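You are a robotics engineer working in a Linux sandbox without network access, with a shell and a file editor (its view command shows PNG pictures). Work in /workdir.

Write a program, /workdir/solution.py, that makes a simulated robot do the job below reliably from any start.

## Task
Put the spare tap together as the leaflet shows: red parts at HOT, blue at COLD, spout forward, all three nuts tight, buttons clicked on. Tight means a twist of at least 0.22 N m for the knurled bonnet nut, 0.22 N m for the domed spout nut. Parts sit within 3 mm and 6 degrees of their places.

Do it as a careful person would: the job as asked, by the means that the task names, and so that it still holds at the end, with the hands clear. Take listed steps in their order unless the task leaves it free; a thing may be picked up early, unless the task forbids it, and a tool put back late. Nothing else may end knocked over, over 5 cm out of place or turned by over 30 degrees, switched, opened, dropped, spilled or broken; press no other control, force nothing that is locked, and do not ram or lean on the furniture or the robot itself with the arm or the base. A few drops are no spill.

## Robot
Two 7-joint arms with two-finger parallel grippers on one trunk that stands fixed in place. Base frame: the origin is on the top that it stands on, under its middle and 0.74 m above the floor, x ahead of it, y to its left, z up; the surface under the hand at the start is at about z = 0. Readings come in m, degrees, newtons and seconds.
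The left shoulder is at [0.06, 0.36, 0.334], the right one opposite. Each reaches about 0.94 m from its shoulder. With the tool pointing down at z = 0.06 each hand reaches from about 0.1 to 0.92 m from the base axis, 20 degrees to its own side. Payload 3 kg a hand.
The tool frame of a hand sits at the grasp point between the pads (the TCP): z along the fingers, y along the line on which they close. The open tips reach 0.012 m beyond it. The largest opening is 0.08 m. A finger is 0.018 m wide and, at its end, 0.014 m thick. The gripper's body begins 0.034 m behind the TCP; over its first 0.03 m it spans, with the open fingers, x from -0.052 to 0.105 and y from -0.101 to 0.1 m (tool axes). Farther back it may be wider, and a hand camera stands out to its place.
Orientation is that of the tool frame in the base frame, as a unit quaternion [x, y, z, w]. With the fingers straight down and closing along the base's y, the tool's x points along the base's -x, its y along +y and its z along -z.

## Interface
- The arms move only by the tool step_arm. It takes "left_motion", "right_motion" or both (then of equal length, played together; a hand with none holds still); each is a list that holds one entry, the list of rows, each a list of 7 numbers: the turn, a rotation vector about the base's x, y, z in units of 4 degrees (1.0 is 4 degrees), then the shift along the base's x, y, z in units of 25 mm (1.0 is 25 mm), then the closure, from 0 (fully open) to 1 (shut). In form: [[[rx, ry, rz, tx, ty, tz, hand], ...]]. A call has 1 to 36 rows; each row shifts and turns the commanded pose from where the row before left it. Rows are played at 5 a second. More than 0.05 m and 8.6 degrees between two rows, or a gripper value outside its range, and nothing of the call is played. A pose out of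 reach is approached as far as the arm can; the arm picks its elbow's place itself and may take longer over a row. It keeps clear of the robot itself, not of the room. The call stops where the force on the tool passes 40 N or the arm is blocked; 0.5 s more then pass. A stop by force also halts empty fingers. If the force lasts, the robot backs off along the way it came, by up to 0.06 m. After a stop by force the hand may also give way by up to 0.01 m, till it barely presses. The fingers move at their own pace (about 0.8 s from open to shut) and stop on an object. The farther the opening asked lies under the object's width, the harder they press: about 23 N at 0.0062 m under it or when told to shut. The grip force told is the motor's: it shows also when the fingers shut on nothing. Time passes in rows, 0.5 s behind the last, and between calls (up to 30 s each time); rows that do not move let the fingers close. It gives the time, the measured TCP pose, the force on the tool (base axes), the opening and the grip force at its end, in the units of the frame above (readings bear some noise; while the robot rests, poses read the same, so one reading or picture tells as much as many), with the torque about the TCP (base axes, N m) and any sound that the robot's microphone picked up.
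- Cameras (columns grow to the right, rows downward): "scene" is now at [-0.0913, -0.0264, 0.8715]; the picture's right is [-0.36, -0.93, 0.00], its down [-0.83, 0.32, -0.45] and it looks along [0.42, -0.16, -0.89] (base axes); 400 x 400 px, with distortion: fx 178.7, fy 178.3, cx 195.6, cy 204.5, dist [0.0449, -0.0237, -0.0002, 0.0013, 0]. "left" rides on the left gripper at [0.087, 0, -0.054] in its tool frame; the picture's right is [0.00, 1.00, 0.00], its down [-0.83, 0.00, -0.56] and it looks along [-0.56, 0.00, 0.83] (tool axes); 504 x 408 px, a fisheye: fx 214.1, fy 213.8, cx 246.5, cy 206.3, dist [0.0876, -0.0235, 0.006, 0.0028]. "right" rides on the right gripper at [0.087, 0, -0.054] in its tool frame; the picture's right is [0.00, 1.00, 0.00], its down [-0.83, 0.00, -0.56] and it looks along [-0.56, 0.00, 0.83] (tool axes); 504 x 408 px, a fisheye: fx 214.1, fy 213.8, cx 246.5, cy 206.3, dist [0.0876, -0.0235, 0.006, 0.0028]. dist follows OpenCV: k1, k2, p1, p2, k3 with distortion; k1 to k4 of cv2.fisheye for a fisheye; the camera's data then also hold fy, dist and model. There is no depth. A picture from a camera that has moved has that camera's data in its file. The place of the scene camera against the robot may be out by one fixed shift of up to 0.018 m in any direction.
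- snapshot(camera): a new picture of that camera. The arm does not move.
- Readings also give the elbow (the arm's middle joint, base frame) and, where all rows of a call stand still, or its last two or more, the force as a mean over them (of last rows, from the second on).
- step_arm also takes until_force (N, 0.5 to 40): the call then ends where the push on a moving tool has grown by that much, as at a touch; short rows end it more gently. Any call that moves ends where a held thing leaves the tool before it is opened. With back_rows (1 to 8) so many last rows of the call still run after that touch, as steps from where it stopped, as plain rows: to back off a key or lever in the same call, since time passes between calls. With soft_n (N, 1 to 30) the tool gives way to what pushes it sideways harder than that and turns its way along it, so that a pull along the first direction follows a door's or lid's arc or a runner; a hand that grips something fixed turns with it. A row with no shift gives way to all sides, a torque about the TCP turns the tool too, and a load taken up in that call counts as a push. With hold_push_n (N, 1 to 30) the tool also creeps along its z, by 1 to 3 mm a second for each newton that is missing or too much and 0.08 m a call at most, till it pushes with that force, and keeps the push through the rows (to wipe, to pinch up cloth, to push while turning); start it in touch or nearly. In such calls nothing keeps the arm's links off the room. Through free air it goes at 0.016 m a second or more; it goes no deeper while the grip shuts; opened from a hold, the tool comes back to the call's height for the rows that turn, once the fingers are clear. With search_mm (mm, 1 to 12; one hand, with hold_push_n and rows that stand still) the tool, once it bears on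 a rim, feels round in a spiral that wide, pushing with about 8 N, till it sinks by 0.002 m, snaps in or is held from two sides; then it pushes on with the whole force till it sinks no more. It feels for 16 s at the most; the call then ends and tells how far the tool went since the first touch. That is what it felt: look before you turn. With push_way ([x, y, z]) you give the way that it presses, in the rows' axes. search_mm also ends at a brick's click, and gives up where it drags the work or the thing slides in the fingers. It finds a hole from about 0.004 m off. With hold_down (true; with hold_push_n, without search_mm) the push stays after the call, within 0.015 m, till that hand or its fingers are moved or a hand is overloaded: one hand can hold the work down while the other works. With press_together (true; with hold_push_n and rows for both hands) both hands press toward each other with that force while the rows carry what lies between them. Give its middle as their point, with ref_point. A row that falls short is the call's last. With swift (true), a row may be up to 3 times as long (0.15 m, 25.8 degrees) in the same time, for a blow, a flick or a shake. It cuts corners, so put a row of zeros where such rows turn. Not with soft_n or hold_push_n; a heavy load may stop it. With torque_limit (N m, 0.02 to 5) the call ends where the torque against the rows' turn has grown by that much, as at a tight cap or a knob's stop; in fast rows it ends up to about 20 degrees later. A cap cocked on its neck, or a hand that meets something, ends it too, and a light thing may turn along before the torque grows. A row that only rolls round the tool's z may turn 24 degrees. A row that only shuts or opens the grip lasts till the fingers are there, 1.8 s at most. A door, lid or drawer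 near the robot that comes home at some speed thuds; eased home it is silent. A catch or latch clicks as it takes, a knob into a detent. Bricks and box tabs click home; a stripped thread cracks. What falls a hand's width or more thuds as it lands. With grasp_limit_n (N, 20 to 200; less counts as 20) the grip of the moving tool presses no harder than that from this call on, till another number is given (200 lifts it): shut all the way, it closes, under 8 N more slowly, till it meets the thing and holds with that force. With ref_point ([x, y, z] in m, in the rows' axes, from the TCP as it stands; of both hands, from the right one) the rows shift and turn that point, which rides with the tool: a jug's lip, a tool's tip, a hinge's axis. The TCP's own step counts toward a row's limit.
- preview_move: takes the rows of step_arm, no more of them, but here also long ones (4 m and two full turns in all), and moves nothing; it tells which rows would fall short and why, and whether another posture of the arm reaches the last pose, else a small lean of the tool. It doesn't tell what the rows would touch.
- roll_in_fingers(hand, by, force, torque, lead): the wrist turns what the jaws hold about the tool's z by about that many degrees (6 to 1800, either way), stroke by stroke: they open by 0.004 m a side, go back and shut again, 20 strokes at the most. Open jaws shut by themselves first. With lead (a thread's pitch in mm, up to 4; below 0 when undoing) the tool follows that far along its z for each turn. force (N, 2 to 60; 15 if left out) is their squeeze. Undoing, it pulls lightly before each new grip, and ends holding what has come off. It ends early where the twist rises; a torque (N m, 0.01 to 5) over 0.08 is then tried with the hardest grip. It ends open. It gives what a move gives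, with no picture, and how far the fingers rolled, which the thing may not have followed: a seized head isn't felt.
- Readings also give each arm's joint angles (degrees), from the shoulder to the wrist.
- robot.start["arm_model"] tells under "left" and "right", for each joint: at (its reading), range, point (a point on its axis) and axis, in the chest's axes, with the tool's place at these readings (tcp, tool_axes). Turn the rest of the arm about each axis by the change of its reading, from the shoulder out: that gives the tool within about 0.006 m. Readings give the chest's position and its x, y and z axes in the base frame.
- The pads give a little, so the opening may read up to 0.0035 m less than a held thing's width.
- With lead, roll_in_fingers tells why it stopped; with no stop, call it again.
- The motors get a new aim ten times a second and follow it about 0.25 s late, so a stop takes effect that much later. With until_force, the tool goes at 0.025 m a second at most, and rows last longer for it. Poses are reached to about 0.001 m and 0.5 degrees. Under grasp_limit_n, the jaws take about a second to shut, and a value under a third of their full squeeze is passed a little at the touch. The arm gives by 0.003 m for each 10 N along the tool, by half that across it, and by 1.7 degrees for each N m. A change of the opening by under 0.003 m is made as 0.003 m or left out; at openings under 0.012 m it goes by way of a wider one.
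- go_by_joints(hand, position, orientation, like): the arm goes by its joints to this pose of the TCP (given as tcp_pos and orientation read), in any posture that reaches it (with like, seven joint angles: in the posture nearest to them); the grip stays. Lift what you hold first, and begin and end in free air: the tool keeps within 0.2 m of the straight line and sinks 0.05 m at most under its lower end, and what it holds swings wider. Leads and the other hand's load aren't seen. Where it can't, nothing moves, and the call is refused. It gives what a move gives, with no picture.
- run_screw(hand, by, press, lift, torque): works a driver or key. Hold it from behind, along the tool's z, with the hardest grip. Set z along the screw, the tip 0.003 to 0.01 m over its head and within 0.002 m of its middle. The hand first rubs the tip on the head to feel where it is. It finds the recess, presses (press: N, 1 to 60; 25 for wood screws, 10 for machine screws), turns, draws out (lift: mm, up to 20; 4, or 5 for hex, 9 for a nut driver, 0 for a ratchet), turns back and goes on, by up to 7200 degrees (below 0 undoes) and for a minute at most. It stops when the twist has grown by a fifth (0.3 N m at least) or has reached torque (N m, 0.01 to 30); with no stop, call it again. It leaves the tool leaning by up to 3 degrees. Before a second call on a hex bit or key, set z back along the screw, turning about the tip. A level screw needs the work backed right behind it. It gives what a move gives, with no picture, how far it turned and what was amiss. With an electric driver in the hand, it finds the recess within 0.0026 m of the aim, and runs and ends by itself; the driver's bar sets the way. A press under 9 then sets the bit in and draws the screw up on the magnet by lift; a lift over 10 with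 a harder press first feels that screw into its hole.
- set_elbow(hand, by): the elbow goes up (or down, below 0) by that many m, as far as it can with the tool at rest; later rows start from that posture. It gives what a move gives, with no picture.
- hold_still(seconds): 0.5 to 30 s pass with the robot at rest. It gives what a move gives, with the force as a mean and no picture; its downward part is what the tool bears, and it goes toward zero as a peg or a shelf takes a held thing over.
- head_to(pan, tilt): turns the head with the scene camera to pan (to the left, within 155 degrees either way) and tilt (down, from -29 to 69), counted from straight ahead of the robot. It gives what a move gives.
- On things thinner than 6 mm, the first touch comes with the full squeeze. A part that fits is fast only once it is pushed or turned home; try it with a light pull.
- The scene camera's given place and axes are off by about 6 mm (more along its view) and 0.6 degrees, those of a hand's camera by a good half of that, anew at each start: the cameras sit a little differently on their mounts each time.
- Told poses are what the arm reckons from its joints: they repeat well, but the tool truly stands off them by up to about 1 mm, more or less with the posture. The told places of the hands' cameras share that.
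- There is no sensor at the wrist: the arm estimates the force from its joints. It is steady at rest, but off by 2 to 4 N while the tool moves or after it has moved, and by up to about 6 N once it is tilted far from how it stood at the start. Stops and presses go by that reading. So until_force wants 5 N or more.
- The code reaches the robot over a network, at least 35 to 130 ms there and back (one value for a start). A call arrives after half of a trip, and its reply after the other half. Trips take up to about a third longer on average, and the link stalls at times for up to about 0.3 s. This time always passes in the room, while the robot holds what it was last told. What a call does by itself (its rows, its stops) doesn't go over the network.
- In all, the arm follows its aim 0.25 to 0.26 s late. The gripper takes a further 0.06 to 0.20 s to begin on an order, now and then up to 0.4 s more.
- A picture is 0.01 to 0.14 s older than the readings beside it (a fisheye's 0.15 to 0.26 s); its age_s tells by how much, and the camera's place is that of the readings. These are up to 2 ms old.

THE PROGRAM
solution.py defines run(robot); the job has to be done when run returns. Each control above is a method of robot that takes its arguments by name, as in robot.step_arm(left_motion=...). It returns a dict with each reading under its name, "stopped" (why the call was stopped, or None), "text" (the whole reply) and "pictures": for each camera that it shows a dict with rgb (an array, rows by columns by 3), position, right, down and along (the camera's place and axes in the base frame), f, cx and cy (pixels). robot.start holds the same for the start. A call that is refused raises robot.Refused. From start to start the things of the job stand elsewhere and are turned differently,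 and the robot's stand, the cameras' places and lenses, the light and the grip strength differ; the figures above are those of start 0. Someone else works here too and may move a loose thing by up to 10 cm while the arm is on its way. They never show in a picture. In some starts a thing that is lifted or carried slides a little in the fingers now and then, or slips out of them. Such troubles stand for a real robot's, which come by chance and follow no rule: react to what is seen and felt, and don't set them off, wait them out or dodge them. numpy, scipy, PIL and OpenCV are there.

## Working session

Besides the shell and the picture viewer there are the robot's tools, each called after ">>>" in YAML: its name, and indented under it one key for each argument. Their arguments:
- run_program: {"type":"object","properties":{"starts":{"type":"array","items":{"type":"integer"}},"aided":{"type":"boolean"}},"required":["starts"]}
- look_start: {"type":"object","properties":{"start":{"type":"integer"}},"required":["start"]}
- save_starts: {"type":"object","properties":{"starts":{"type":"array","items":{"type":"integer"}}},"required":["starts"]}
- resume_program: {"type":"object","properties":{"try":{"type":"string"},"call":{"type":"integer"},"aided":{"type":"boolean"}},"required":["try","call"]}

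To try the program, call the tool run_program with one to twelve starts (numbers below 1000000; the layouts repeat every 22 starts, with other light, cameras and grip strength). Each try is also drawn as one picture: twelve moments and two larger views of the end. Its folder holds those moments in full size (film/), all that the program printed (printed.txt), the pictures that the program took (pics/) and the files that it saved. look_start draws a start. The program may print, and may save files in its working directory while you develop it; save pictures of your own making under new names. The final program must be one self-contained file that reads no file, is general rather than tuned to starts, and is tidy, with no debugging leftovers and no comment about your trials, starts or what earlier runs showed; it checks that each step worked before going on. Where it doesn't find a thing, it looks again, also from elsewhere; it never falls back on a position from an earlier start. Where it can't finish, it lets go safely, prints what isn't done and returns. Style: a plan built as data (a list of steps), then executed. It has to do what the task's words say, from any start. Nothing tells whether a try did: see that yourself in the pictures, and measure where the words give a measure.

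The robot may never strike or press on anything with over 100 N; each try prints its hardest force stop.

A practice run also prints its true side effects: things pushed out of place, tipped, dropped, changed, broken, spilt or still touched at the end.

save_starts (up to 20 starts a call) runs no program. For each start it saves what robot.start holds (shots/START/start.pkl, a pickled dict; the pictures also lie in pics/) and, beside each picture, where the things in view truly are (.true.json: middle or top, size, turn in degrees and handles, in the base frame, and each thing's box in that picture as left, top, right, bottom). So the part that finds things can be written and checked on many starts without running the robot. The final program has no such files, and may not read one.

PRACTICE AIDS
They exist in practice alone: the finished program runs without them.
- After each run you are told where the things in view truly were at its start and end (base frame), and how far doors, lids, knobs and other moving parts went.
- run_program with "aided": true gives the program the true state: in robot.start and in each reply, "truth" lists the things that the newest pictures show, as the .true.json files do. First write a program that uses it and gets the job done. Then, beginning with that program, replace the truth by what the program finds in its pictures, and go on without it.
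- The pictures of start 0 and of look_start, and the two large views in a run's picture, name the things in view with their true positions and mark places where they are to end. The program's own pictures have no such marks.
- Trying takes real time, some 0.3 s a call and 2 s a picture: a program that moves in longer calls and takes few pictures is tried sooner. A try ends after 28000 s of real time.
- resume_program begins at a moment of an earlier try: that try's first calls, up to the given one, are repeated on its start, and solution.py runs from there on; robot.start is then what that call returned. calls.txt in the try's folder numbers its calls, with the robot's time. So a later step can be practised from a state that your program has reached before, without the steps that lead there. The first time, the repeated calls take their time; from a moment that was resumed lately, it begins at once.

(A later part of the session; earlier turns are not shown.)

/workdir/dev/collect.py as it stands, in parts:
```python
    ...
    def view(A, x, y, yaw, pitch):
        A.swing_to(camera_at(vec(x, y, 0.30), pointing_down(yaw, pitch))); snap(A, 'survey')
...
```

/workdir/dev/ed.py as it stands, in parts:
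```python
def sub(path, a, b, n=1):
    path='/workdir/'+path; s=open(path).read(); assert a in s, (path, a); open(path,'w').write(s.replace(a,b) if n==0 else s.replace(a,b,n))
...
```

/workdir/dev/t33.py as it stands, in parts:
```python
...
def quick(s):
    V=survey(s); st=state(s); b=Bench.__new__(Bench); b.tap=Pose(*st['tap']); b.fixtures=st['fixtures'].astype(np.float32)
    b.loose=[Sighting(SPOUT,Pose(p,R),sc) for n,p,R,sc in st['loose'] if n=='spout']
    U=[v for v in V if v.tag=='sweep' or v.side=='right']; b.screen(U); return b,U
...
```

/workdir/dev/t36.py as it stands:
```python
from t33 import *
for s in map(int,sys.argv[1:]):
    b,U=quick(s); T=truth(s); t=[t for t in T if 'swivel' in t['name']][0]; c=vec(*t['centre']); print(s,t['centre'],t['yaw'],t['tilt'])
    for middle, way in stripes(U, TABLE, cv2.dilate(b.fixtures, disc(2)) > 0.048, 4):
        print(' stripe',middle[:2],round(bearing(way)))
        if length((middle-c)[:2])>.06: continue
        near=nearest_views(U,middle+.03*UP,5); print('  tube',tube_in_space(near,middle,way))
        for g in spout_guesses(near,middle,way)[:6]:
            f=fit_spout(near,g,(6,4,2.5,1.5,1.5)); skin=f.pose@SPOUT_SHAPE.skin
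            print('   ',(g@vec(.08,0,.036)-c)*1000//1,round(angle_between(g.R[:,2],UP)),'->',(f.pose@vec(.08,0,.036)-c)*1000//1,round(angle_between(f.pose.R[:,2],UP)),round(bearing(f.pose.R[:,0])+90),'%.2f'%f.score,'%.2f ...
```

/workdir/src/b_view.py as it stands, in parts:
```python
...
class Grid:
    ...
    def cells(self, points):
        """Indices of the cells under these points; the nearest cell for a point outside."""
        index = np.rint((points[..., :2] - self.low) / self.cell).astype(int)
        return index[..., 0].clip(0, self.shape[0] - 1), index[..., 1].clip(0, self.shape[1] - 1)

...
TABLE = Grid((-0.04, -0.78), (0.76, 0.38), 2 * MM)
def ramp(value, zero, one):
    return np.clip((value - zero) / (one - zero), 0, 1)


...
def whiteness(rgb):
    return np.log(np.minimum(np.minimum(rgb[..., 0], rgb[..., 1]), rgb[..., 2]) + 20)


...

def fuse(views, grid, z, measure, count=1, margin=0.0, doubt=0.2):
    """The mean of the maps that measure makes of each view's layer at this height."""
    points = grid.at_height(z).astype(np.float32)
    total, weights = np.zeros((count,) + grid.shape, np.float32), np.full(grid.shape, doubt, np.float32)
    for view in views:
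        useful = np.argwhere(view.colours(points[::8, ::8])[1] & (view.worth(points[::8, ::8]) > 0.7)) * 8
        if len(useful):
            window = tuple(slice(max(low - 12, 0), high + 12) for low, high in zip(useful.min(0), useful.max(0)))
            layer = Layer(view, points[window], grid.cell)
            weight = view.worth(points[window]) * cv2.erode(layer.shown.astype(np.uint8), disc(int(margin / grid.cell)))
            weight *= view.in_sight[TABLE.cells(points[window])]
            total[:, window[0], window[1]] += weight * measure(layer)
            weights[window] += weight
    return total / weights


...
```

```bash
cd /workdir; cat src/d_parts.py src/h_bench.py; diff /tmp/src_ctx6/e_spout.py src/e_spout.py; cat dev/t33.py dev/data.py
```

```text
# ---------------------------------------------------------------- the small parts

@dataclass(frozen=True)
class Look:
    """What stands out of a part in a picture: a face, by its tone and that much contrast, and marks.

    A mark is (tone, height, band of radii, band to compare it with, contrast between the two), in mm.
    crisp is the share of the outline that edges draw in a good picture.
    """
    face: Shape
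    tone: object
    contrast: float
    marks: tuple
    crisp: float = 0.28


@dataclass(frozen=True)
class Grip:
    """The fingertips' height over the part's foot, the width there, the squeeze and the most lean."""
    height: float
    width: float
    squeeze: float = 200.0
    lean: float = 30.0


@dataclass(frozen=True, eq=False)
class Kind:
    name: str
    shape: Shape
    grip: Grip
    look: Look

    @property
    def height(self):
        return self.shape.skin[:, 2].max()

    @property
    def radius(self):
        return max(radius for _, _, radius in self.shape.pieces)


@dataclass(eq=False)
class Sighting:
    kind: Kind
    pose: Pose
    score: float = 1.0

    @property
    def skin(self):
        return self.pose @ self.kind.shape.skin

    @property
    def middle(self):
        return self.pose @ self.kind.shape.skin.mean(0)


def cartridge(name, colour):
    shape = Shape.turned([(0, 14, 8.5), (14, 16.5, 12.1), (16.5, 58.6, 4.4)])
    marks = (colour, 15, (0, 11), (18, 22), 0.6), (colour, 55, (0, 3), (18, 22), 0.5)
    return Kind(name, shape, Grip(0.042, 0.009), Look(shape, colour, 0.4, marks))


def button(name, colour):
    shape = Shape.turned([(0, 9.2, 8.6)])
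    return Kind(name, shape, Grip(0.002, 0.018), Look(shape, colour, 0.4, ((colour, 7, (0, 7), (11, 14), 0.6),)))


SEAT = Kind("rubber seat", Shape.turned([(0, 11, 8.7)], [(11, 3.8)]), Grip(0.006, 0.0175, squeeze=20),
            Look(Shape.turned([(0, 11, 8.7)]), darkness, 0.3, ((darkness, 8, (3, 8), (11, 15), 0.45),)))
RED_CARTRIDGE, BLUE_CARTRIDGE = cartridge("red cartridge", red), cartridge("blue cartridge", blue)
BONNET_NUT = Kind("bonnet nut", Shape.turned([(0, 15, 16.8)], [(15, 6.7)]), Grip(0.009, 0.035, lean=0),
                  Look(Shape.turned([(14.5, 15, 16.8)], [(15, 6.7)]), whiteness, 0.3,
                       ((whiteness, 15, (9, 15), (20, 24), 0.45), (whiteness, 15, (8, 11), (0, 4), 0.7))))
KNOB = Kind("knob", Shape.turned([(0, 5, 20.4), (5, 29.4, 22.4)], [(31.9, 4.4)]), Grip(0.014, 0.046),
            Look(Shape.turned([(4, 30, 21.5)], [(31.9, 4.4)]), whiteness, 0.07,
                 ((whiteness, 28, (7, 17), (28, 33), 0.15), (whiteness, 32, (6, 12), (0, 2.5), 0.4)), crisp=0.15))
RED_BUTTON, BLUE_BUTTON = button("red button", red), button("blue button", blue)
DIVERTER = Kind("diverter", Shape.turned([(0, 21, 7.3), (21, 33, 3.9)]), Grip(0.025, 0.008, lean=21),
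                Look(Shape.turned([(2, 21, 7.3)]), goldenness, 0.15,
                     ((goldenness, 17, (3, 7), (12, 16), 0.25), (whiteness, 33, (0, 3), (6, 9), 0.4))))
RING = Kind("bearing ring", Shape.turned([(0, 7, 18.9)], [(0, 13.4), (7, 13.4)]), Grip(0.001, 0.038),
            Look(Shape.turned([(5, 7, 18.9)], [(5, 13.4), (7, 13.4)]), whiteness, 0.3,
                 ((whiteness, 7, (14.5, 18), (21, 25), 0.45), (whiteness, 7, (14.5, 18), (7, 11), 0.45))))
DOMED_NUT = Kind("domed nut", Shape.turned([(0, 19.5, 19), (19.5, 22, 17.2)]), Grip(0.004, 0.038, lean=0),
                 Look(Shape.turned([(20, 21.5, 17.4)]), whiteness, 0.3,
                      ((whiteness, 22, (0, 6), (22, 26), 0.45), (whiteness, 22, (11, 16), (20, 24), 0.45))))
KINDS = (SEAT, RED_CARTRIDGE, BLUE_CARTRIDGE, BONNET_NUT, KNOB, RED_BUTTON, BLUE_BUTTON, DIVERTER, RING, DOMED_NUT)
SURE, LIKELY, FAINT = 0.65, 0.48, 0.22      # scores of sightings


def upright(views):
    """The spread for fitting a thing that stands; several views also tell how far the camera's height is out."""
    return [0.003, 0.003, 0.0012 if len(views) > 1 else FIXED] + [FIXED] * 3


def mark_maps(views, kinds, grid, foot=0.0):
    """For each kind, how well its marks show over each cell, from 0 to 1."""
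    def show(layer, marks):
        tones = {tone: tone(layer.rgb) for tone in {mark[0] for mark in marks}}
        return [np.tanh((layer.mean(tones[tone], *vec(*inside) * MM) - layer.mean(tones[tone], *vec(*outside) * MM)) / contrast)
                for tone, _, inside, outside, contrast in marks]
    every, maps = {mark for kind in kinds for mark in kind.look.marks}, {}
    for height in {mark[1] for mark in every}:
        marks = [mark for mark in every if mark[1] == height]
        shown = fuse(views, grid, foot + height * MM, functools.partial(show, marks=marks), len(marks), 0.018, 0.5)
        maps.update(zip(marks, shown.clip(0)))
    return {kind: np.prod([maps[mark] for mark in kind.look.marks], axis=0) ** (1 / len(kind.look.marks)) for kind in kinds}


def sight(views, kind, pose, reaches):
    """A part drawn onto the edges near this pose, scored by how well its outline shows."""
    look = kind.look
    fitted, share = fit_pose(views, kind.shape, pose, upright(views), reaches)
    score = silhouette(views, look.face, fitted, look.tone, look.contrast)[0] * ramp(share, 0.05, look.crisp)
    return Sighting(kind, Pose(vec(*fitted.p[:2], pose.p[2])), float(score))


def overlap(one, other):
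    return length((one.pose.p - other.pose.p)[:2]) < 0.8 * (one.kind.radius + other.kind.radius)


def sight_parts(views, grid, known):
    """The small parts that stand on the table, outside the known cells; the best seen first."""
    found = []
    for kind, marks in mark_maps(views, KINDS, grid).items():
        for score, xy in grid.peaks(marks * ~known, 0.012, 0.4)[:8]:
            near = nearest_views(views, vec(*xy, 0), 4)
            if near:
                found.append(sight(near, kind, Pose(vec(*xy, 0)), (3, 2, 1.5)))
                found[-1].score *= score
    kept = []
    for seen in sorted(found, key=lambda seen: -seen.score):
        if seen.score > FAINT and not any(overlap(seen, other) for other in kept):
            kept.append(seen)
    return kept


def level_shifts(reach, step=0.6 * MM):
    steps = np.arange(-reach, reach + step / 2, step)
    return np.array([(x, y, 0) for x in steps for y in steps if np.hypot(x, y) <= reach])


def sight_again(views, seen, reach=0.006):
    """A part's exact place, near where it was seen."""
    look, shifts = seen.kind.look, level_shifts(reach)
    pose = seen.pose + shifts[silhouette(views, look.face, seen.pose, look.tone, look.contrast, shifts).argmax()]
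    return sight(views, seen.kind, pose, (2.5, 2, 1.5))


# ---------------------------------------------------------------- what is where

TAP_BODY = ((-47, -136, 0), (47, 136, 30)), ((-31, -130, 0), (31, 130, 50)), ((-12, -160, 0), (12, 160, 8))
WALL_AND_SHELF = ((260, -700, 0), (400, 800, 900)), ((45, -700, 0), (260, -530, 900))      # from the tap
ROBOT_POST = ((-120, -33, 0), (83, 33, 110)), ((-40, -40, 0), (26, 40, 900)), ((-40, -56, 0), (40, 56, 50))
ARM_FLANGE = (((-100, -98, 0), (25, 98, 22)),)
ARM_BASE = Shape.turned([(0, 140, 76), (140, 420, 64)])
MARGINS = (0.0, 0.002, 0.005, 0.010)
BLOCKED = -1.0
HAND_BODY = np.concatenate([box_points(*box, 8 * MM) for box in hand_boxes(0)[:-6]])
WRIST = 0.062 * unit(box_points((-1, -1, -1), (1, 1, 1), 0.25))


def block_tops(frame, boxes):
    return frame @ np.concatenate([box_points(vec(*low[:2], high[2]) * MM, vec(*high) * MM, 1.4 * MM)
                                   for low, high in boxes])


def stamped(heights, *clouds):
    heights = heights.astype(np.float32)
    for points in clouds:
        np.maximum.at(heights, TABLE.cells(points), points[:, 2])
    return heights


@functools.lru_cache(maxsize=64)
def finger_points(opening):
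    return np.concatenate([box_points(*box, 4 * MM) for box in hand_boxes(opening)[-6:]])


def hands_gap(one, other):
    """The room between two hands at these poses, with their jaws half open."""
    boxes = hand_boxes(0.048)
    points = other.local(one @ np.concatenate([HAND_BODY, finger_points(0.048)]))
    points = points[points[:, 2] > -0.13, None]
    return float(np.linalg.norm(np.maximum(boxes[:, 0] - points, points - boxes[:, 1]).clip(0), axis=-1).min(initial=1.0))


class Relief:
    """A height map of what the hands have to keep clear of."""

    def __init__(self, heights):
        heights = cv2.morphologyEx(heights, cv2.MORPH_CLOSE, disc(1))
        self.grown = {}
        for margin in MARGINS:
            grown = cv2.dilate(heights, disc(round(margin / TABLE.cell)))
            self.grown[margin] = np.where(grown > 0, grown + margin, -MM)

    def room(self, points):
        """The widest of the margins by which these points stay clear, or BLOCKED."""
        cells, heights = np.ravel_multi_index(TABLE.cells(points), TABLE.shape), points[:, 2]
        return next((margin for margin in MARGINS[::-1] if (heights > self.grown[margin].take(cells)).all()), BLOCKED)

    def body_room(self, arm, pose):
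        points = np.concatenate([pose @ HAND_BODY, arm.wrist(pose) + WRIST])
        return self.room(points) if points[:, 2].min() > 0.005 else BLOCKED


class Bench:
    """What is known about the table: the fixed things, the loose parts and what is on the tap."""

    def __init__(self, tap, arms, views):
        self.tap = tap
        self.loose, self.fitted = [], []
        self.snags = []         # poses that a hand was kept from reaching
        self.inspected = []     # places that were looked at from close by
        self.shown = np.zeros(TABLE.shape, np.float32)      # the worth of the best view of each cell
        bases = [Pose(arm.shoulder * (1, 1, 0)) for arm in arms]
        self.fixtures = stamped(np.zeros(TABLE.shape), block_tops(tap, TAP_BODY), block_tops(Pose(np.zeros(3)), ROBOT_POST),
                                *(block_tops(base, ARM_FLANGE) for base in bases), *(base @ ARM_BASE.skin for base in bases))
        self.fixtures = stamped(np.maximum(self.fixtures, leaflet_heights(views, TABLE, TABLE.xy[..., 0] < tap.p[0] + 0.045)),
                                block_tops(Pose(tap.p), WALL_AND_SHELF))
        self.clutter = np.zeros(TABLE.shape)
        self.top = np.zeros(TABLE.shape, bool)      # where the table is known to be, as things stand round it

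    def take_stock(self, views):
        """Find the boards, the spout and the small parts."""
        self.screen(views)
        for boxes in (CARTRIDGE_HOLDER, SPOUT_REST):
            frame = find_board(views, TABLE, boxes, self.covered(TABLE))
            if frame:
                self.fixtures = stamped(self.fixtures, block_tops(frame, boxes))
        self.clutter = clutter(views, TABLE)
        self.note_spout(views, TABLE)
        self.note_parts(views, TABLE)
        standing = [seen.pose.p for seen in self.loose if seen.score > SURE and seen.kind not in (SEAT, SPOUT)]
        standing = np.concatenate([np.stack(TABLE.cells(np.reshape(standing, (-1, 3))), 1),
                                   np.argwhere((self.fixtures > 0) & (TABLE.xy[..., 0] < self.tap.p[0] + 0.05))])
        hull = cv2.convexHull(standing[:, ::-1].astype(np.int32))
        self.top = cv2.dilate(cv2.fillConvexPoly(np.zeros(TABLE.shape, np.uint8), hull, 1), disc(15)) > 0

    def screen(self, views):
        """Tell the views which cells of the table the fixed things hide from them."""
        heights = stamped(self.fixtures, self.tap @ TAP_BRASS.skin, *(seen.skin for seen in self.fitted))
        points = TABLE.at_height(0.014)
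        for view in views:
            rays = points[1::3, 1::3] + np.multiply.outer(np.linspace(0.1, 1, 24) ** 2, view.pose.p - points[1::3, 1::3])
            in_sight = (rays[..., 2] > heights[TABLE.cells(rays)]).all(0)
            view.in_sight = cv2.resize(np.uint8(in_sight), TABLE.shape[::-1], interpolation=cv2.INTER_NEAREST) > 0
            self.shown = np.maximum(self.shown, np.float32(view.worth(points) * view.shows(points)))

    def blind_spot(self):
        """The open place round the tap that the pictures have shown worst."""
        x, y = np.moveaxis(TABLE.xy - self.tap.p[:2], -1, 0)
        unknown = (cv2.dilate(self.fixtures, disc(5)) == 0) & (np.hypot(x, y) < 0.47) & (y > -0.3) & (TABLE.xy[..., 0] > 0.04)
        for place in self.inspected:
            unknown &= np.linalg.norm(TABLE.xy - place[:2], axis=-1) > 0.07
        worth = cv2.blur(np.minimum(cv2.dilate(self.shown, disc(4)), 6), (21, 21))
        return vec(*TABLE.xy.reshape(-1, 2)[np.where(unknown, worth, np.inf).argmin()], 0)

    def covered(self, grid, *more):
        """The cells of a grid that fixed things, and these clouds of points, cover."""
        return cv2.dilate(stamped(self.fixtures, *more), disc(2))[TABLE.cells(grid.xy)] > 0

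    def was_inspected(self, seen):
        return any(length((seen.middle - place)[:2]) < 0.05 for place in self.inspected)

    def sightings(self, kind):
        """Those that may be a part of this kind, the likeliest first; the tap's own parts lie near it."""
        found = [seen for seen in self.loose if seen.kind is kind and (seen.score > LIKELY or not self.was_inspected(seen))]
        return sorted(found, key=lambda seen: -seen.score * ramp(length(seen.middle - self.tap.p), 0.9, 0.4))

    def note_spout(self, views, grid, last=None):
        seen = find_spout(views, grid, self.fixtures, last)
        if seen:
            self.loose = [other for other in self.loose if other.kind is not SPOUT] + [seen]
        return seen

    def note_parts(self, views, grid):
        """Add what these views show to what is known; gives what they show."""
        spout = [seen.skin for seen in self.sightings(SPOUT)]
        found = sight_parts(views, grid, self.covered(grid, *spout))
        for seen in found:
            rivals = [other for other in self.loose if other.kind is not SPOUT and overlap(seen, other)]
            if all(seen.score > other.score for other in rivals):
                self.loose = [other for other in self.loose if other not in rivals] + [seen]
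        return found

    def forget(self, seen):
        self.loose = [other for other in self.loose if other is not seen]

    def relief(self, without=(), bare_port=None, coming=()):
        """Everything that is there or coming, but for some sightings and for what stands on one port."""
        clouds = [seen.skin for seen in self.loose if seen not in without]
        for points in (self.tap @ TAP_BRASS.skin, *(seen.skin for seen in (*self.fitted, *coming))):
            if bare_port:
                points = points[np.linalg.norm((points - self.tap @ PORTS[bare_port])[:, :2], axis=1) > 0.026]
            clouds.append(points)
        return Relief(stamped(self.fixtures, *clouds))


6c6,7
< SPOUT = Kind("spout", SPOUT_SHAPE, Grip(0.0, 0.016), None)
---
> SPOUT = Kind("spout", SPOUT_SHAPE, Grip(0.0, 0.018), None)
> SPOUT_AT_REST = turn("y", 11.5)     # upright on a table, on its hub and its nozzle
8a10
> TUBE = Pose(TUBE_ROOT, turn("y", -np.degrees(np.arcsin(TUBE_WAY[2]))))     # x along the tube, z over it
65,76c67
<     return Sighting(SPOUT, pose, float(share * gleam(views, pose)[0] * silhouette(views, SPOUT_SHAPE, pose, whiteness, 0.25)[0]))
< 
< 
< def spout_in_hand(views, pose):
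<     """The spout's pose in the tool's frame, where the jaws leave it free to slide, to tip and to roll."""
<     views = [view.from_the_tool() for view in views]
<     tube = pose.R @ TUBE_WAY
<     jaws = Pose(np.zeros(3), turn("y", -np.degrees(np.arctan2(tube[2], tube[0]))))
<     starts = [jaws @ Pose(vec(slide, 0, 0), turn("y", tip) @ turn("x", roll)) @ jaws.inverse() @ pose
<               for slide in (-0.003, 0.003) for tip in (-9, -4.5, 0, 4.5, 9) for roll in (-8, 0, 8)]
<     return max((fit_pose(views, SPOUT_SHAPE, start, [0.004, 0.0005, 0.002, 0.15, 0.1, 0.005], (8, 5, 3, 2, 1.5), about=jaws)
<                 for start in starts), key=lambda fit: fit[1])
---
>     return Sighting(SPOUT, pose, float(3.2 * share * gleam(views, pose)[0] * silhouette(views, SPOUT_SHAPE, pose, whiteness, 0.25)[0]))
94,100c85,97
<     def fits(near, poses):
<         for pose in poses:
<             seen = fit_spout(near, pose, (6, 4, 2.5, 1.5, 1.5))
<             skin = seen.pose @ SPOUT_SHAPE.skin
<             if seen.score > 0.1 and np.mean(skin[:, 2] < ground[TABLE.cells(skin)] - 0.008) < 0.05:
<                 yield seen
<     found = list(fits(views, [last] if last else []))
---
>     def best_fit(near, poses):
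>         found = [fit_spout(near, pose, (6, 4, 2.5, 1.5, 1.5)) for pose in poses]
>         return max(found, key=lambda seen: seen.score * above_ground(seen.skin))
> 
>     def above_ground(skin):
>         return ramp(np.mean(skin[:, 2] < ground[TABLE.cells(skin)] - 0.008), 0.3, 0.1)
> 
>     def polished(near, seen):
>         if not FAINT < seen.score < SURE:
>             return seen
>         return best_fit(near, [seen.pose @ TUBE @ Pose(vec(slide, 0, 0), turn("x", roll)) @ TUBE.inverse()
>                                for slide in (-0.006, 0, 0.006) for roll in (-12, 0, 12)])
>     found = [polished(views, best_fit(views, [last]))] if last else []
103,104c100,102
<         if len(near) > 1 and all(seen.score < 0.17 for seen in found):
<             found += fits(near, spout_guesses(near, middle, way)[:6])
---
>         if len(near) > 1 and all(seen.score < 0.55 for seen in found):
>             found.append(polished(near, best_fit(near, spout_guesses(near, middle, way)[:6])))
>     found = [seen for seen in found if seen.score * above_ground(seen.skin) > 0.3]
from ds import *
import os
def quick(s):
    V=survey(s); st=state(s); b=Bench.__new__(Bench); b.tap=Pose(*st['tap']); b.fixtures=st['fixtures'].astype(np.float32)
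    b.loose=[Sighting(SPOUT,Pose(p,R),sc) for n,p,R,sc in st['loose'] if n=='spout']
    U=[v for v in V if v.tag=='sweep' or v.side=='right']; b.screen(U); return b,U
if __name__=='__main__':
  for s in map(int,sys.argv[1:]):
    b,U=quick(s); b.note_parts(U,TABLE); report(s,b,truth(s))
import sys; sys.path.insert(0,'/workdir/dev')
from lib import *; import pickle, glob, time, cam, re
np.set_printoptions(precision=2,suppress=True,linewidth=200)
def load():
    D={}
    for f in sorted(glob.glob('/workdir/runs/*/data.pkl')):
        D[int(re.search(r'start(\d+)',f).group(1))]=pickle.load(open(f,'rb'))
    return dict(sorted(D.items()))
def draw(view,shape,pose,half=60,scale=4,**kw):
    c=view.project(pose@np.mean([(a+b)/2 for a,b,r in shape.pieces],0))
    M=np.array([[scale,0,(half-c[0])*scale],[0,scale,(half-c[1])*scale]],float)
    im=cv2.warpAffine(view.rgb,M,(2*half*scale,2*half*scale),flags=cv2.INTER_CUBIC).clip(0,255).astype(np.uint8)
    P,_=shape.outline(pose.local(view.pose.p),**kw)
    for u,v in (view.project(pose@P)-c+half)*scale:
        cv2.circle(im,(int(u*16),int(v*16)),12,(255,0,255),-1,cv2.LINE_AA,4)
    return im[::-1,::-1].copy()
def scene(s,D=None):
    d=(D or load())[s]; f=f'/workdir/dev/cal{s}.pkl'
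    import os
    if os.path.exists(f): C=pickle.load(open(f,'rb'))
    else:
        C={}
        for side in ('right','left'):
            V=[View(c,c['p'],0.08,np.zeros(6),1.0) for c in d['shots'] if c['tag'] in('calib','survey','close') and c['side']==side and (c['tag']=='calib' or length(c['position'][:2]-d['tap'][0][:2])<0.25)]
            cor,tap,sh=calibrate(V,Pose(*d['tap']),0.005); C[side]=(cor,tap.p,tap.R,sh,white_balance(V,tap))
        pickle.dump(C,open(f,'wb'))
    V=[]
    for c in d['shots']:
        v=View(c,c['p'],c['opening'],C[c['side']][0],C[c['side']][4]); v.tag=c['tag']; v.side=c['side']; v.name=c.get('name'); v.centre=c.get('centre'); V.append(v)
    return V,Pose(*C['right'][1:3]),d['truth'],C
def flat(v,x,y,z,half,res):
    n=int(round(half/res)); g=np.arange(-n,n+1)*res; X,Y=np.meshgrid(x-g,y-g,indexing='ij')
    return v.colours(np.stack([X,Y,np.full_like(X,z)],-1))[0].clip(0,255).astype(np.uint8)
def shots(run):
    out=[]; f=open(glob.glob(f'/workdir/runs/{run}/shots.pkl')[0],'rb')
    while True:
        try: c=pickle.load(f)
        except EOFError: break
        c['rgb']=cv2.imdecode(c['rgb'],1); out.append(c)
    last={c['side']:c for c in out}
    V=[]
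    for c in out:
        early=c['step'] is None; k=last[c['side']] if early else c
        v=View(c,c['p'],c['opening'],k['cor'],k['gain'])
        for a in('tag','side','n','truth','step','opening'): setattr(v,a,c[a])
        v.arm=Pose(c['p'],c['R']); v.held=c['held'] and Sighting(BYNAME[c['held'][0]],Pose(*c['held'][1:]),1); v.pic=c
        V.append(v)
    return V
BYNAME={k.name:k for k in KINDS+(SPOUT,)}
def u8(v): return v.rgb.clip(0,255).astype(np.uint8)[::-1,::-1].copy()
```

```bash
cd /workdir/dev; export OMP_NUM_THREADS=1 OPENBLAS_NUM_THREADS=1; sed -i 's/b.fixtures=st\[.fixtures.\].astype(np.float32)/b.fixtures=st["fixtures"].astype(np.float32); b.fitted=[]; b.inspected=[]; b.shown=np.zeros(TABLE.shape,np.float32)/' t33.py; (python t36.py 3 4 7 > /tmp/a.txt 2>&1 & python t36.py 10 11 15 > /tmp/b.txt 2>&1; wait); cat /tmp/a.txt /tmp/b.txt
```

```text
3 [0.32, -0.458, 0.033] 43.0 17
 stripe [0.01 0.26] 174
 stripe [ 0.53 -0.62] 90
 stripe [0.63 0.18] 0
 stripe [ 0.53 -0.14] 90
4 [0.318, -0.424, 0.045] -114.0 5
 stripe [0.01 0.25] 174
 stripe [ 0.54 -0.57] 90
 stripe [ 0.52 -0.1 ] 90
 stripe [0.11 0.29] 48
7 [0.253, -0.364, 0.03] 48.0 5
 stripe [ 0.51 -0.27] 84
 stripe [0.   0.26] 174
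 stripe [ 0.53 -0.68] 90
 stripe [ 0.53 -0.62] 90
10 [0.344, -0.345, 0.016] -97.0 108
 stripe [0.01 0.26] 174
 stripe [ 0.53 -0.62] 90
 stripe [ 0.53 -0.67] 90
 stripe [ 0.05 -0.46] 0
11 [0.243, -0.549, 0.016] 96.0 168
 stripe [ 0.51 -0.46] 90
 stripe [ 0.5  -0.29] 96
 stripe [0.01 0.26] 174
 stripe [0.53 0.06] 90
15 [0.274, -0.421, 0.033] -2.0 17
 stripe [0.01 0.25] 174
 stripe [ 0.49 -0.57] 90
 stripe [ 0.49 -0.62] 90
 stripe [ 0.46 -0.09] 96
```

```bash
cd /workdir/dev; grep -n "def take_stock" -A12 /tmp/src_ctx6/h_bench.py; cat > t45.py <<'E'
from t33 import *
ims=[]
for s in map(int,sys.argv[1:]):
    b,U=quick(s)
    pale = fuse(U, TABLE, .03, lambda layer: whiteness(layer.rgb) - 4)[0]
    ims.append(np.hstack([(ramp(pale,-1,1.5)*255), ramp(b.shown,0,10)*255]).astype(np.uint8)[::-1,::-1])
cv2.imwrite('/tmp/o.png',np.vstack(ims))
E
python t45.py 3 11
```

```text
73:    def take_stock(self, views):
74-        """Find the boards, the spout and the small parts."""
75-        self.screen(views)
76-        for boxes in (CARTRIDGE_HOLDER, SPOUT_REST):
77-            frame = find_board(views, TABLE, boxes, self.covered(TABLE))
78-            if frame:
79-                self.fixtures = stamped(self.fixtures, block_tops(frame, boxes))
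80-        self.clutter = clutter(views, TABLE)
81-        self.note_spout(views, TABLE)
82-        self.note_parts(views, TABLE)
83-        standing = [seen.pose.p for seen in self.loose if seen.score > 0.55 and seen.kind not in (SEAT, SPOUT)]
84-        standing = np.concatenate([np.stack(TABLE.cells(np.reshape(standing, (-1, 3))), 1),
85-                                   np.argwhere((self.fixtures > 0) & (TABLE.xy[..., 0] < self.tap.p[0] + 0.05))])
```

View /tmp/o.png

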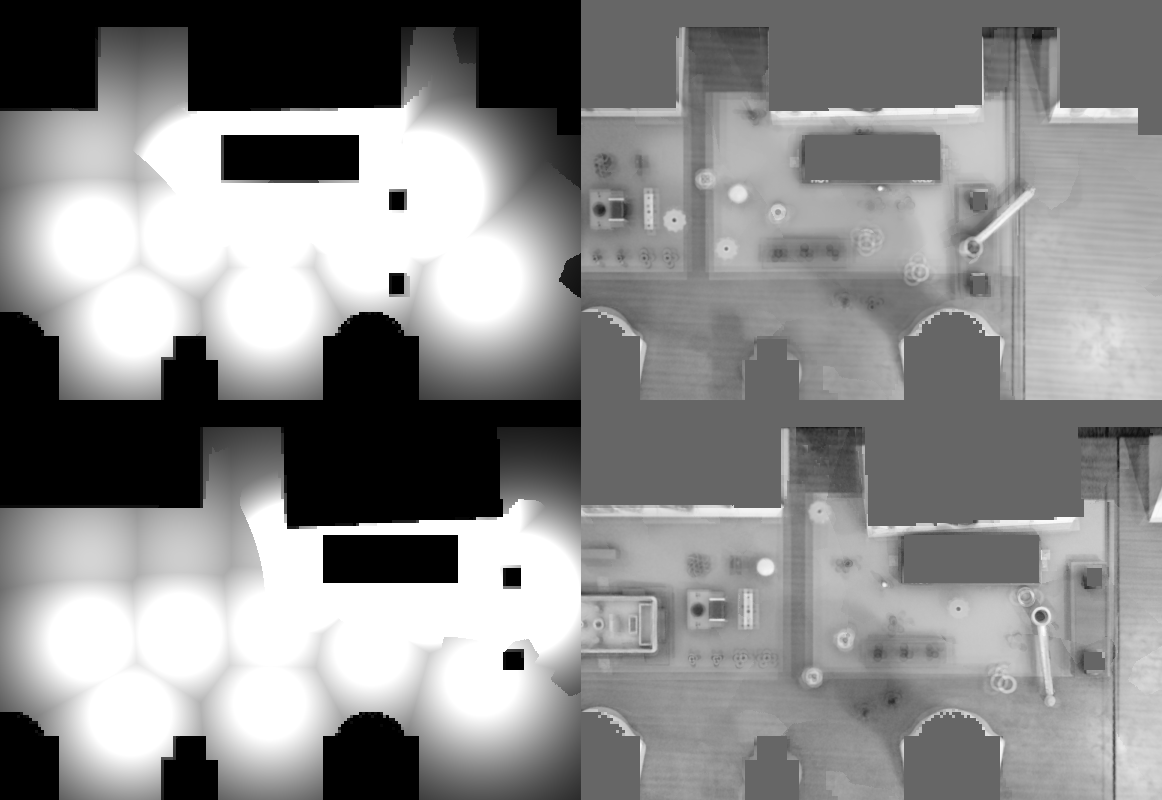

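```bash
cd /workdir; diff /tmp/src_ctx6/b_view.py src/b_view.py; grep -n "def screen" -A12 /tmp/src_ctx6/h_bench.py; cat src/c_tap.py src/c_tz_room.py
```

```text
109a110,114
>     def worth(self, points):
>         """A weight that is high where the view is near and steep."""
>         sight = self.pose.p - points
>         return np.maximum(sight[..., 2], 0) ** 3 / np.square(sight).sum(-1) ** 2.5
> 
222,225c227
<     """The mean of the maps that measure makes of each view's layer at this height; near and steep views count most."""
<     def worth(view, points):
<         sight = view.pose.p - points
<         return np.maximum(sight[..., 2], 0) ** 3 / np.square(sight).sum(-1) ** 2.5
---
>     """The mean of the maps that measure makes of each view's layer at this height."""
229c231
<         useful = np.argwhere(view.colours(points[::8, ::8])[1] & (worth(view, points[::8, ::8]) > 0.7)) * 8
---
>         useful = np.argwhere(view.colours(points[::8, ::8])[1] & (view.worth(points[::8, ::8]) > 0.7)) * 8
233c235
<             weight = worth(view, points[window]) * cv2.erode(layer.shown.astype(np.uint8), disc(int(margin / grid.cell)))
---
>             weight = view.worth(points[window]) * cv2.erode(layer.shown.astype(np.uint8), disc(int(margin / grid.cell)))
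94:    def screen(self, views):
95-        """Tell the views which cells of the table are hidden from them."""
96-        for view in views:
97-            in_sight = ~self.hides(view.pose.p, TABLE.at_height(0.014)[1::3, 1::3])
98-            view.in_sight = cv2.resize(np.uint8(in_sight), TABLE.shape[::-1], interpolation=cv2.INTER_NEAREST) > 0
99-
100-    def covered(self, grid, *more):
101-        """The cells of a grid that fixed things, and these clouds of points, cover."""
102-        return cv2.dilate(stamped(self.fixtures, *more), disc(2))[TABLE.cells(grid.xy)] > 0
103-
104-    def sightings(self, kind):
105-        return sorted((seen for seen in self.loose if seen.kind is kind), key=lambda seen: -seen.score)
106-
# ---------------------------------------------------------------- the tap

PORTS = {"hot": vec(0, 0.102, 0.0615), "cold": vec(0, -0.102, 0.0615), "post": vec(0, 0, 0.1032)}
PORT_RADIUS = 0.0127
TAP_BRASS = Shape([((0, 102, 50), (0, 102, 61.4), 12.7), ((0, -102, 50), (0, -102, 61.4), 12.7),
                   ((0, 0, 50), (0, 0, 103.1), 12.35)])
FIXED = 1e-7    # the spread of a parameter that a fit is to leave alone


def find_tap(views):
    """The tap's rough frame (x away from the labels, y towards HOT), or None."""
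    def port_likeness(layer):
        metal = brass(layer.rgb)
        return (layer.mean(metal, 0.009, 0.013) - layer.mean(metal, 0.016, 0.020) + layer.circle(PORT_RADIUS)) / 2
    grid = TABLE
    evidence = {z: fuse(views, grid, z, port_likeness, margin=0.016, doubt=1.0)[0] for z in {port[2] for port in PORTS.values()}}
    headings = [turn("z", yaw) for yaw in np.arange(0, 180, 0.5)]
    posts = grid.peaks(evidence[PORTS["post"][2]], 0.01, 0.1)[:12]
    frames = [Pose(vec(*xy, 0), heading) for _, xy in posts for heading in headings]
    if not frames:
        return None
    scores = np.mean([grid.read(evidence[port[2]], np.array([frame @ port for frame in frames]))
                      for port in PORTS.values()], axis=0)
    if scores.max() < 0.3:
        return None
    best = frames[int(scores.argmax())]
    label = box_points((-0.046, 0.088, 0.03), (-0.036, 0.115, 0.03), 2 * MM)

    def labels_fit(frame):
        return sum((colour(rgb) * shown).sum() for view in views for colour, side in ((red, 1), (blue, -1))
                   for rgb, shown in [view.colours(frame @ (label * (1, side, 1)))])
    return max((best, best @ Pose(np.zeros(3), turn("z", 180))), key=labels_fit)


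def calibrate(views, tap, doubt):
    """Fit one camera's offset and the tap's frame to the brass ports; also gives the share that fits."""
    correction = np.zeros(6)
    spread = [0.005] * 3 + [0.01] * 3 + [doubt, doubt, FIXED, FIXED, FIXED, 4 * doubt]
    for reach in (8, 5, 3, 2, 1.5, 1.5):
        for view in views:
            view.correct(correction)
        edges = [find_edges(view, TAP_BRASS, tap, reach, creases=False, tone=yellowness) for view in views]
        weights = np.concatenate([e.weights for e in edges])

        def misses(change):
            for view in views:
                view.correct(correction + change[:6])
            return np.concatenate([e.misses(tap.nudged(change[6:])) for e in edges])
        change = robust_fit(misses, weights, spread, reach / 4)
        share = float(np.mean(weights * (np.abs(misses(change)) < 0.8)))
        correction, tap = correction + change[:6], tap.nudged(change[6:])
    return correction, tap, share


def white_balance(views, tap):
    """Gains that make the tap's chrome deck a light neutral grey."""
    deck = tap @ np.array([(x, y, 0.05) for x in (-0.015, 0, 0.015) for y in (-0.07, -0.055, 0.055, 0.07)])
    colours = np.concatenate([rgb[shown] for view in views for rgb, shown in [view.colours(deck)]])
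    return 185 / np.median(colours[colours[:, 1] >= np.median(colours[:, 1])], axis=0)

# ---------------------------------------------------------------- the things that stand about

SPOUT_REST = ((-113, -36, 0), (113, 36, 14)), ((-102, -16, 14), (-64, 16, 46)), ((64, -16, 14), (102, 16, 46))
CARTRIDGE_HOLDER = (((-80, -20, 0), (80, 20, 13)),)
LEAFLET_SLOPE, LEAFLET_HEIGHT = 2.0, 0.27


def wood(rgb):
    r, g, b = np.moveaxis(rgb, -1, 0) + 6
    return ramp(r / b, 1.15, 1.5) * ramp(r / g, 1.05, 1.2)


def paper(rgb):
    r, g, b = np.moveaxis(rgb, -1, 0) + 6
    return ramp(b / r, 1.3, 1.17) * ramp(g / r, 0.84, 0.9) * ramp(g / r, 1.17, 1.1)


def find_board(views, grid, boxes, known):
    """The frame of a wooden board, whose first box is its plate, or None."""
    half = vec(*boxes[0][1]) * MM
    brown, *edge = fuse(views, grid, half[2], lambda layer: [wood(layer.rgb), *layer.edge], 3)
    best = 0.15, None
    for yaw in range(0, 180, 3):
        turned, (cos, sin) = Turned(grid, yaw), turn("z", 2 * yaw)[:2, 0]
        facing, plate = turned.of(np.float32(edge[0] * cos + edge[1] * sin)), turned.of(brown * ~known)
        sides = [-turned.strip(facing, (half[0], 0.002), (0, side * half[1])).clip(-1, 0) for side in (1, -1)]
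        ends = sum(turned.strip(facing, (0.002, half[1]), (side * half[0], 0)) for side in (1, -1)).clip(0, 2) / 2
        inside, share = turned.strip(plate, half[:2]), np.prod(half[:2] / (half[:2] + 0.01))
        round_it = (turned.strip(plate, half[:2] + 0.01) - share * inside) / (1 - share)
        score = turned.back(np.float32(np.cbrt(sides[0] * sides[1] * ends) * inside ** 2 * (1.2 - round_it)))
        if score.max() > best[0]:
            best = score.max(), Pose(vec(*grid.xy.reshape(-1, 2)[score.argmax()], 0), turn("z", yaw))
    return best[1]


def leaflet_heights(views, grid, known):
    """Heights of the leaflets: sheets that lean back from a straight white edge on the table."""
    def cells(span):
        return round(span / grid.cell)
    tone, white = fuse(views, grid, 0.0, lambda layer: [whiteness(layer.rgb) - 4, paper(layer.rgb)], 2)
    rise = np.roll(tone, -cells(0.004), 0) - np.roll(tone, cells(0.004), 0)
    edge = (rise > 0.18) & (np.roll(white, -cells(0.004), 0) > 0.75)
    edge = ndimage.binary_opening(ndimage.maximum_filter(edge, (3, 1)), np.ones((1, cells(0.05))))
    sheet = ndimage.uniform_filter(white, (cells(0.1), cells(0.02)))
    foot = edge & (np.roll(sheet, -cells(0.05), 0) > 0.45) & ~known
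    feet, count = ndimage.label(ndimage.binary_dilation(foot, np.ones((3, cells(0.04)))))
    heights = np.zeros(grid.shape)
    for label in range(1, count + 1):
        points = grid.xy[foot & (feet == label)]
        slope, offset = stats.siegelslopes(points[:, 0], points[:, 1])
        points = points[np.abs(points[:, 0] - offset - slope * points[:, 1]) < 0.005]
        slope, offset = np.polyfit(points[:, 1], points[:, 0], 1)
        back, along = unit(vec(1, -slope)), unit(vec(slope, 1))
        beside = np.maximum((points @ along).min() - grid.xy @ along, grid.xy @ along - (points @ along).max())
        behind = (grid.xy - (offset, 0)) @ back + 0.002
        heights = np.maximum(heights, (beside < 0.002) * np.clip(behind * LEAFLET_SLOPE, 0, LEAFLET_HEIGHT))
    return heights


def clutter(views, grid):
    """From 0 to 1, how much each cell differs from the bare surface round it."""
    picture = np.dstack(fuse(views, grid, 0.006, lambda layer: np.moveaxis(layer.rgb, -1, 0), 3)).clip(0, 255)
    change = np.log(picture + 20) - np.log(cv2.medianBlur(picture.astype(np.uint8), 41) + 20.0)
    return ramp(np.abs(change).mean(-1) + np.ptp(change, axis=-1), 0.3, 0.5)
```

```bash
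cd /workdir; grep -n "def hides" -A8 /tmp/src_ctx6/h_bench.py; grep -n "def stripes" -A16 /tmp/src_ctx6/e_spout.py | tail -5;  grep -n "stripes(" /tmp/src_ctx6/e_spout.py; ls -la /tmp/src_ctx6
```

```text
89:    def hides(self, eye, points):
90-        """Whether a fixed thing stands between the eye and each point."""
91-        rays = points + np.multiply.outer(np.linspace(0.1, 1, 24) ** 2, eye - points)
92-        return (rays[..., 2] < self.fixtures[TABLE.cells(rays)]).any(0)
93-
94-    def screen(self, views):
95-        """Tell the views which cells of the table are hidden from them."""
96-        for view in views:
97-            in_sight = ~self.hides(view.pose.p, TABLE.at_height(0.014)[1::3, 1::3])
23-        yield vec(*xy, 0), turn("z", headings[grid.cells(xy)])[:, 0]
24-
25-
26-def tube_in_space(views, middle, way):
27-    """Two points on the axis of the tube whose stripe was seen here."""
11:def stripes(views, grid, known, count):
101:    for middle, way in stripes(views, grid, cv2.dilate(ground, disc(2))[TABLE.cells(grid.xy)] > 0.048, 4):
total 116
drwxr-xr-x 2 agent agent  4096 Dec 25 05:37 .
drwxrwxrwt 6 root  root   4096 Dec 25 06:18 ..
-rw-r--r-- 1 agent agent  2816 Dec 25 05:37 a_head.py
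-rw-r--r-- 1 agent agent 11404 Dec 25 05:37 b_view.py
-rw-r--r-- 1 agent agent 10312 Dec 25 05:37 b_wfit.py
-rw-r--r-- 1 agent agent  3105 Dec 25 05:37 c_tap.py
-rw-r--r-- 1 agent agent  3598 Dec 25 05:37 c_tz_room.py
-rw-r--r-- 1 agent agent  5971 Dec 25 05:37 d_parts.py
-rw-r--r-- 1 agent agent  6186 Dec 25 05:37 e_spout.py
-rw-r--r-- 1 agent agent  8107 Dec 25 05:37 g_arm.py
-rw-r--r-- 1 agent agent  6928 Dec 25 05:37 h_bench.py
-rw-r--r-- 1 agent agent  7269 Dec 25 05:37 i_scout.py
-rw-r--r-- 1 agent agent 14596 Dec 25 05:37 j_handle.py
-rw-r--r-- 1 agent agent  9782 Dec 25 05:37 k_fit.py
-rw-r--r-- 1 agent agent  1131 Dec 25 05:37 l_plan.py
```

```bash
cd /workdir; export OMP_NUM_THREADS=1 OPENBLAS_NUM_THREADS=1; PYTHONPATH=dev python - <<'E'
from ed import *
sub('src/b_view.py','margin=0.0, doubt=0.2):','margin=0.0, doubt=0.2, screened=True):')
sub('src/b_view.py','''            weight *= view.in_sight[TABLE.cells(points[window])]
''','''            if screened:
                weight *= view.in_sight[TABLE.cells(points[window])]
''')
sub('src/e_spout.py','lambda layer: whiteness(layer.rgb) - 4)[0]','lambda layer: whiteness(layer.rgb) - 4, screened=False)[0]')
E
dev/build.sh dev/lib.py; cd dev; time (python ds.py 0 1 2 3 4 5 6 7 8 > /tmp/a.txt 2>&1 & python ds.py 10 11 12 13 14 15 16 17 18 19 > /tmp/b.txt 2>&1; wait); cat /tmp/a.txt /tmp/b.txt
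```

```text
0 spout0.78 e1 cartridge0.67 cartridge0.63 F:diverter0.25(240,205)
1 spout0.79 e1 cartridge0.69 F:knob0.35(333,-496)
2 spout0.85 e1 button0.70 F:diverter0.29(241,206)
3 spout0.73 e2 diverter0.59 F:diverter0.27(236,208) F:seat0.23(544,-564)
4 spout0.83 e2
5 spout0.58 e1 diverter0.51
6 spout0.82 e2 diverter0.68 button0.62 button0.54 F:seat0.23(328,-514)
7 spout0.61 e3 button0.62 F:diverter0.29(234,206) F:diverter0.26(233,255) F:knob0.24(320,256)
8 spout0.59 e2 ring0.66 cartridge0.56 cartridge0.55
10 spout0.76 e1 F:diverter0.23(238,207) MISS rubber seat
11 spout1.38 e2 button0.64 knob0.40 F:seat0.37(546,-764) F:knob0.22(350,60) MISS blue button
12 spout0.82 e1 cartridge0.67
13 spout0.81 e1 cartridge0.56 button0.49 F:knob0.25(224,-386) F:seat0.24(252,-390)
14 spout0.49 e1 knob0.57 diverter0.52 seat0.46
15 spout0.78 e1
16 spout0.80 e0
17 spout0.82 e1 knob0.56 cartridge0.46 diverter0.40 cartridge0.39 MISS blue button
18 spout0.74 e2 cartridge0.59
19 spout0.61 e1
real	6m3.334s
user	11m18.033s
sys	0m5.405s
```

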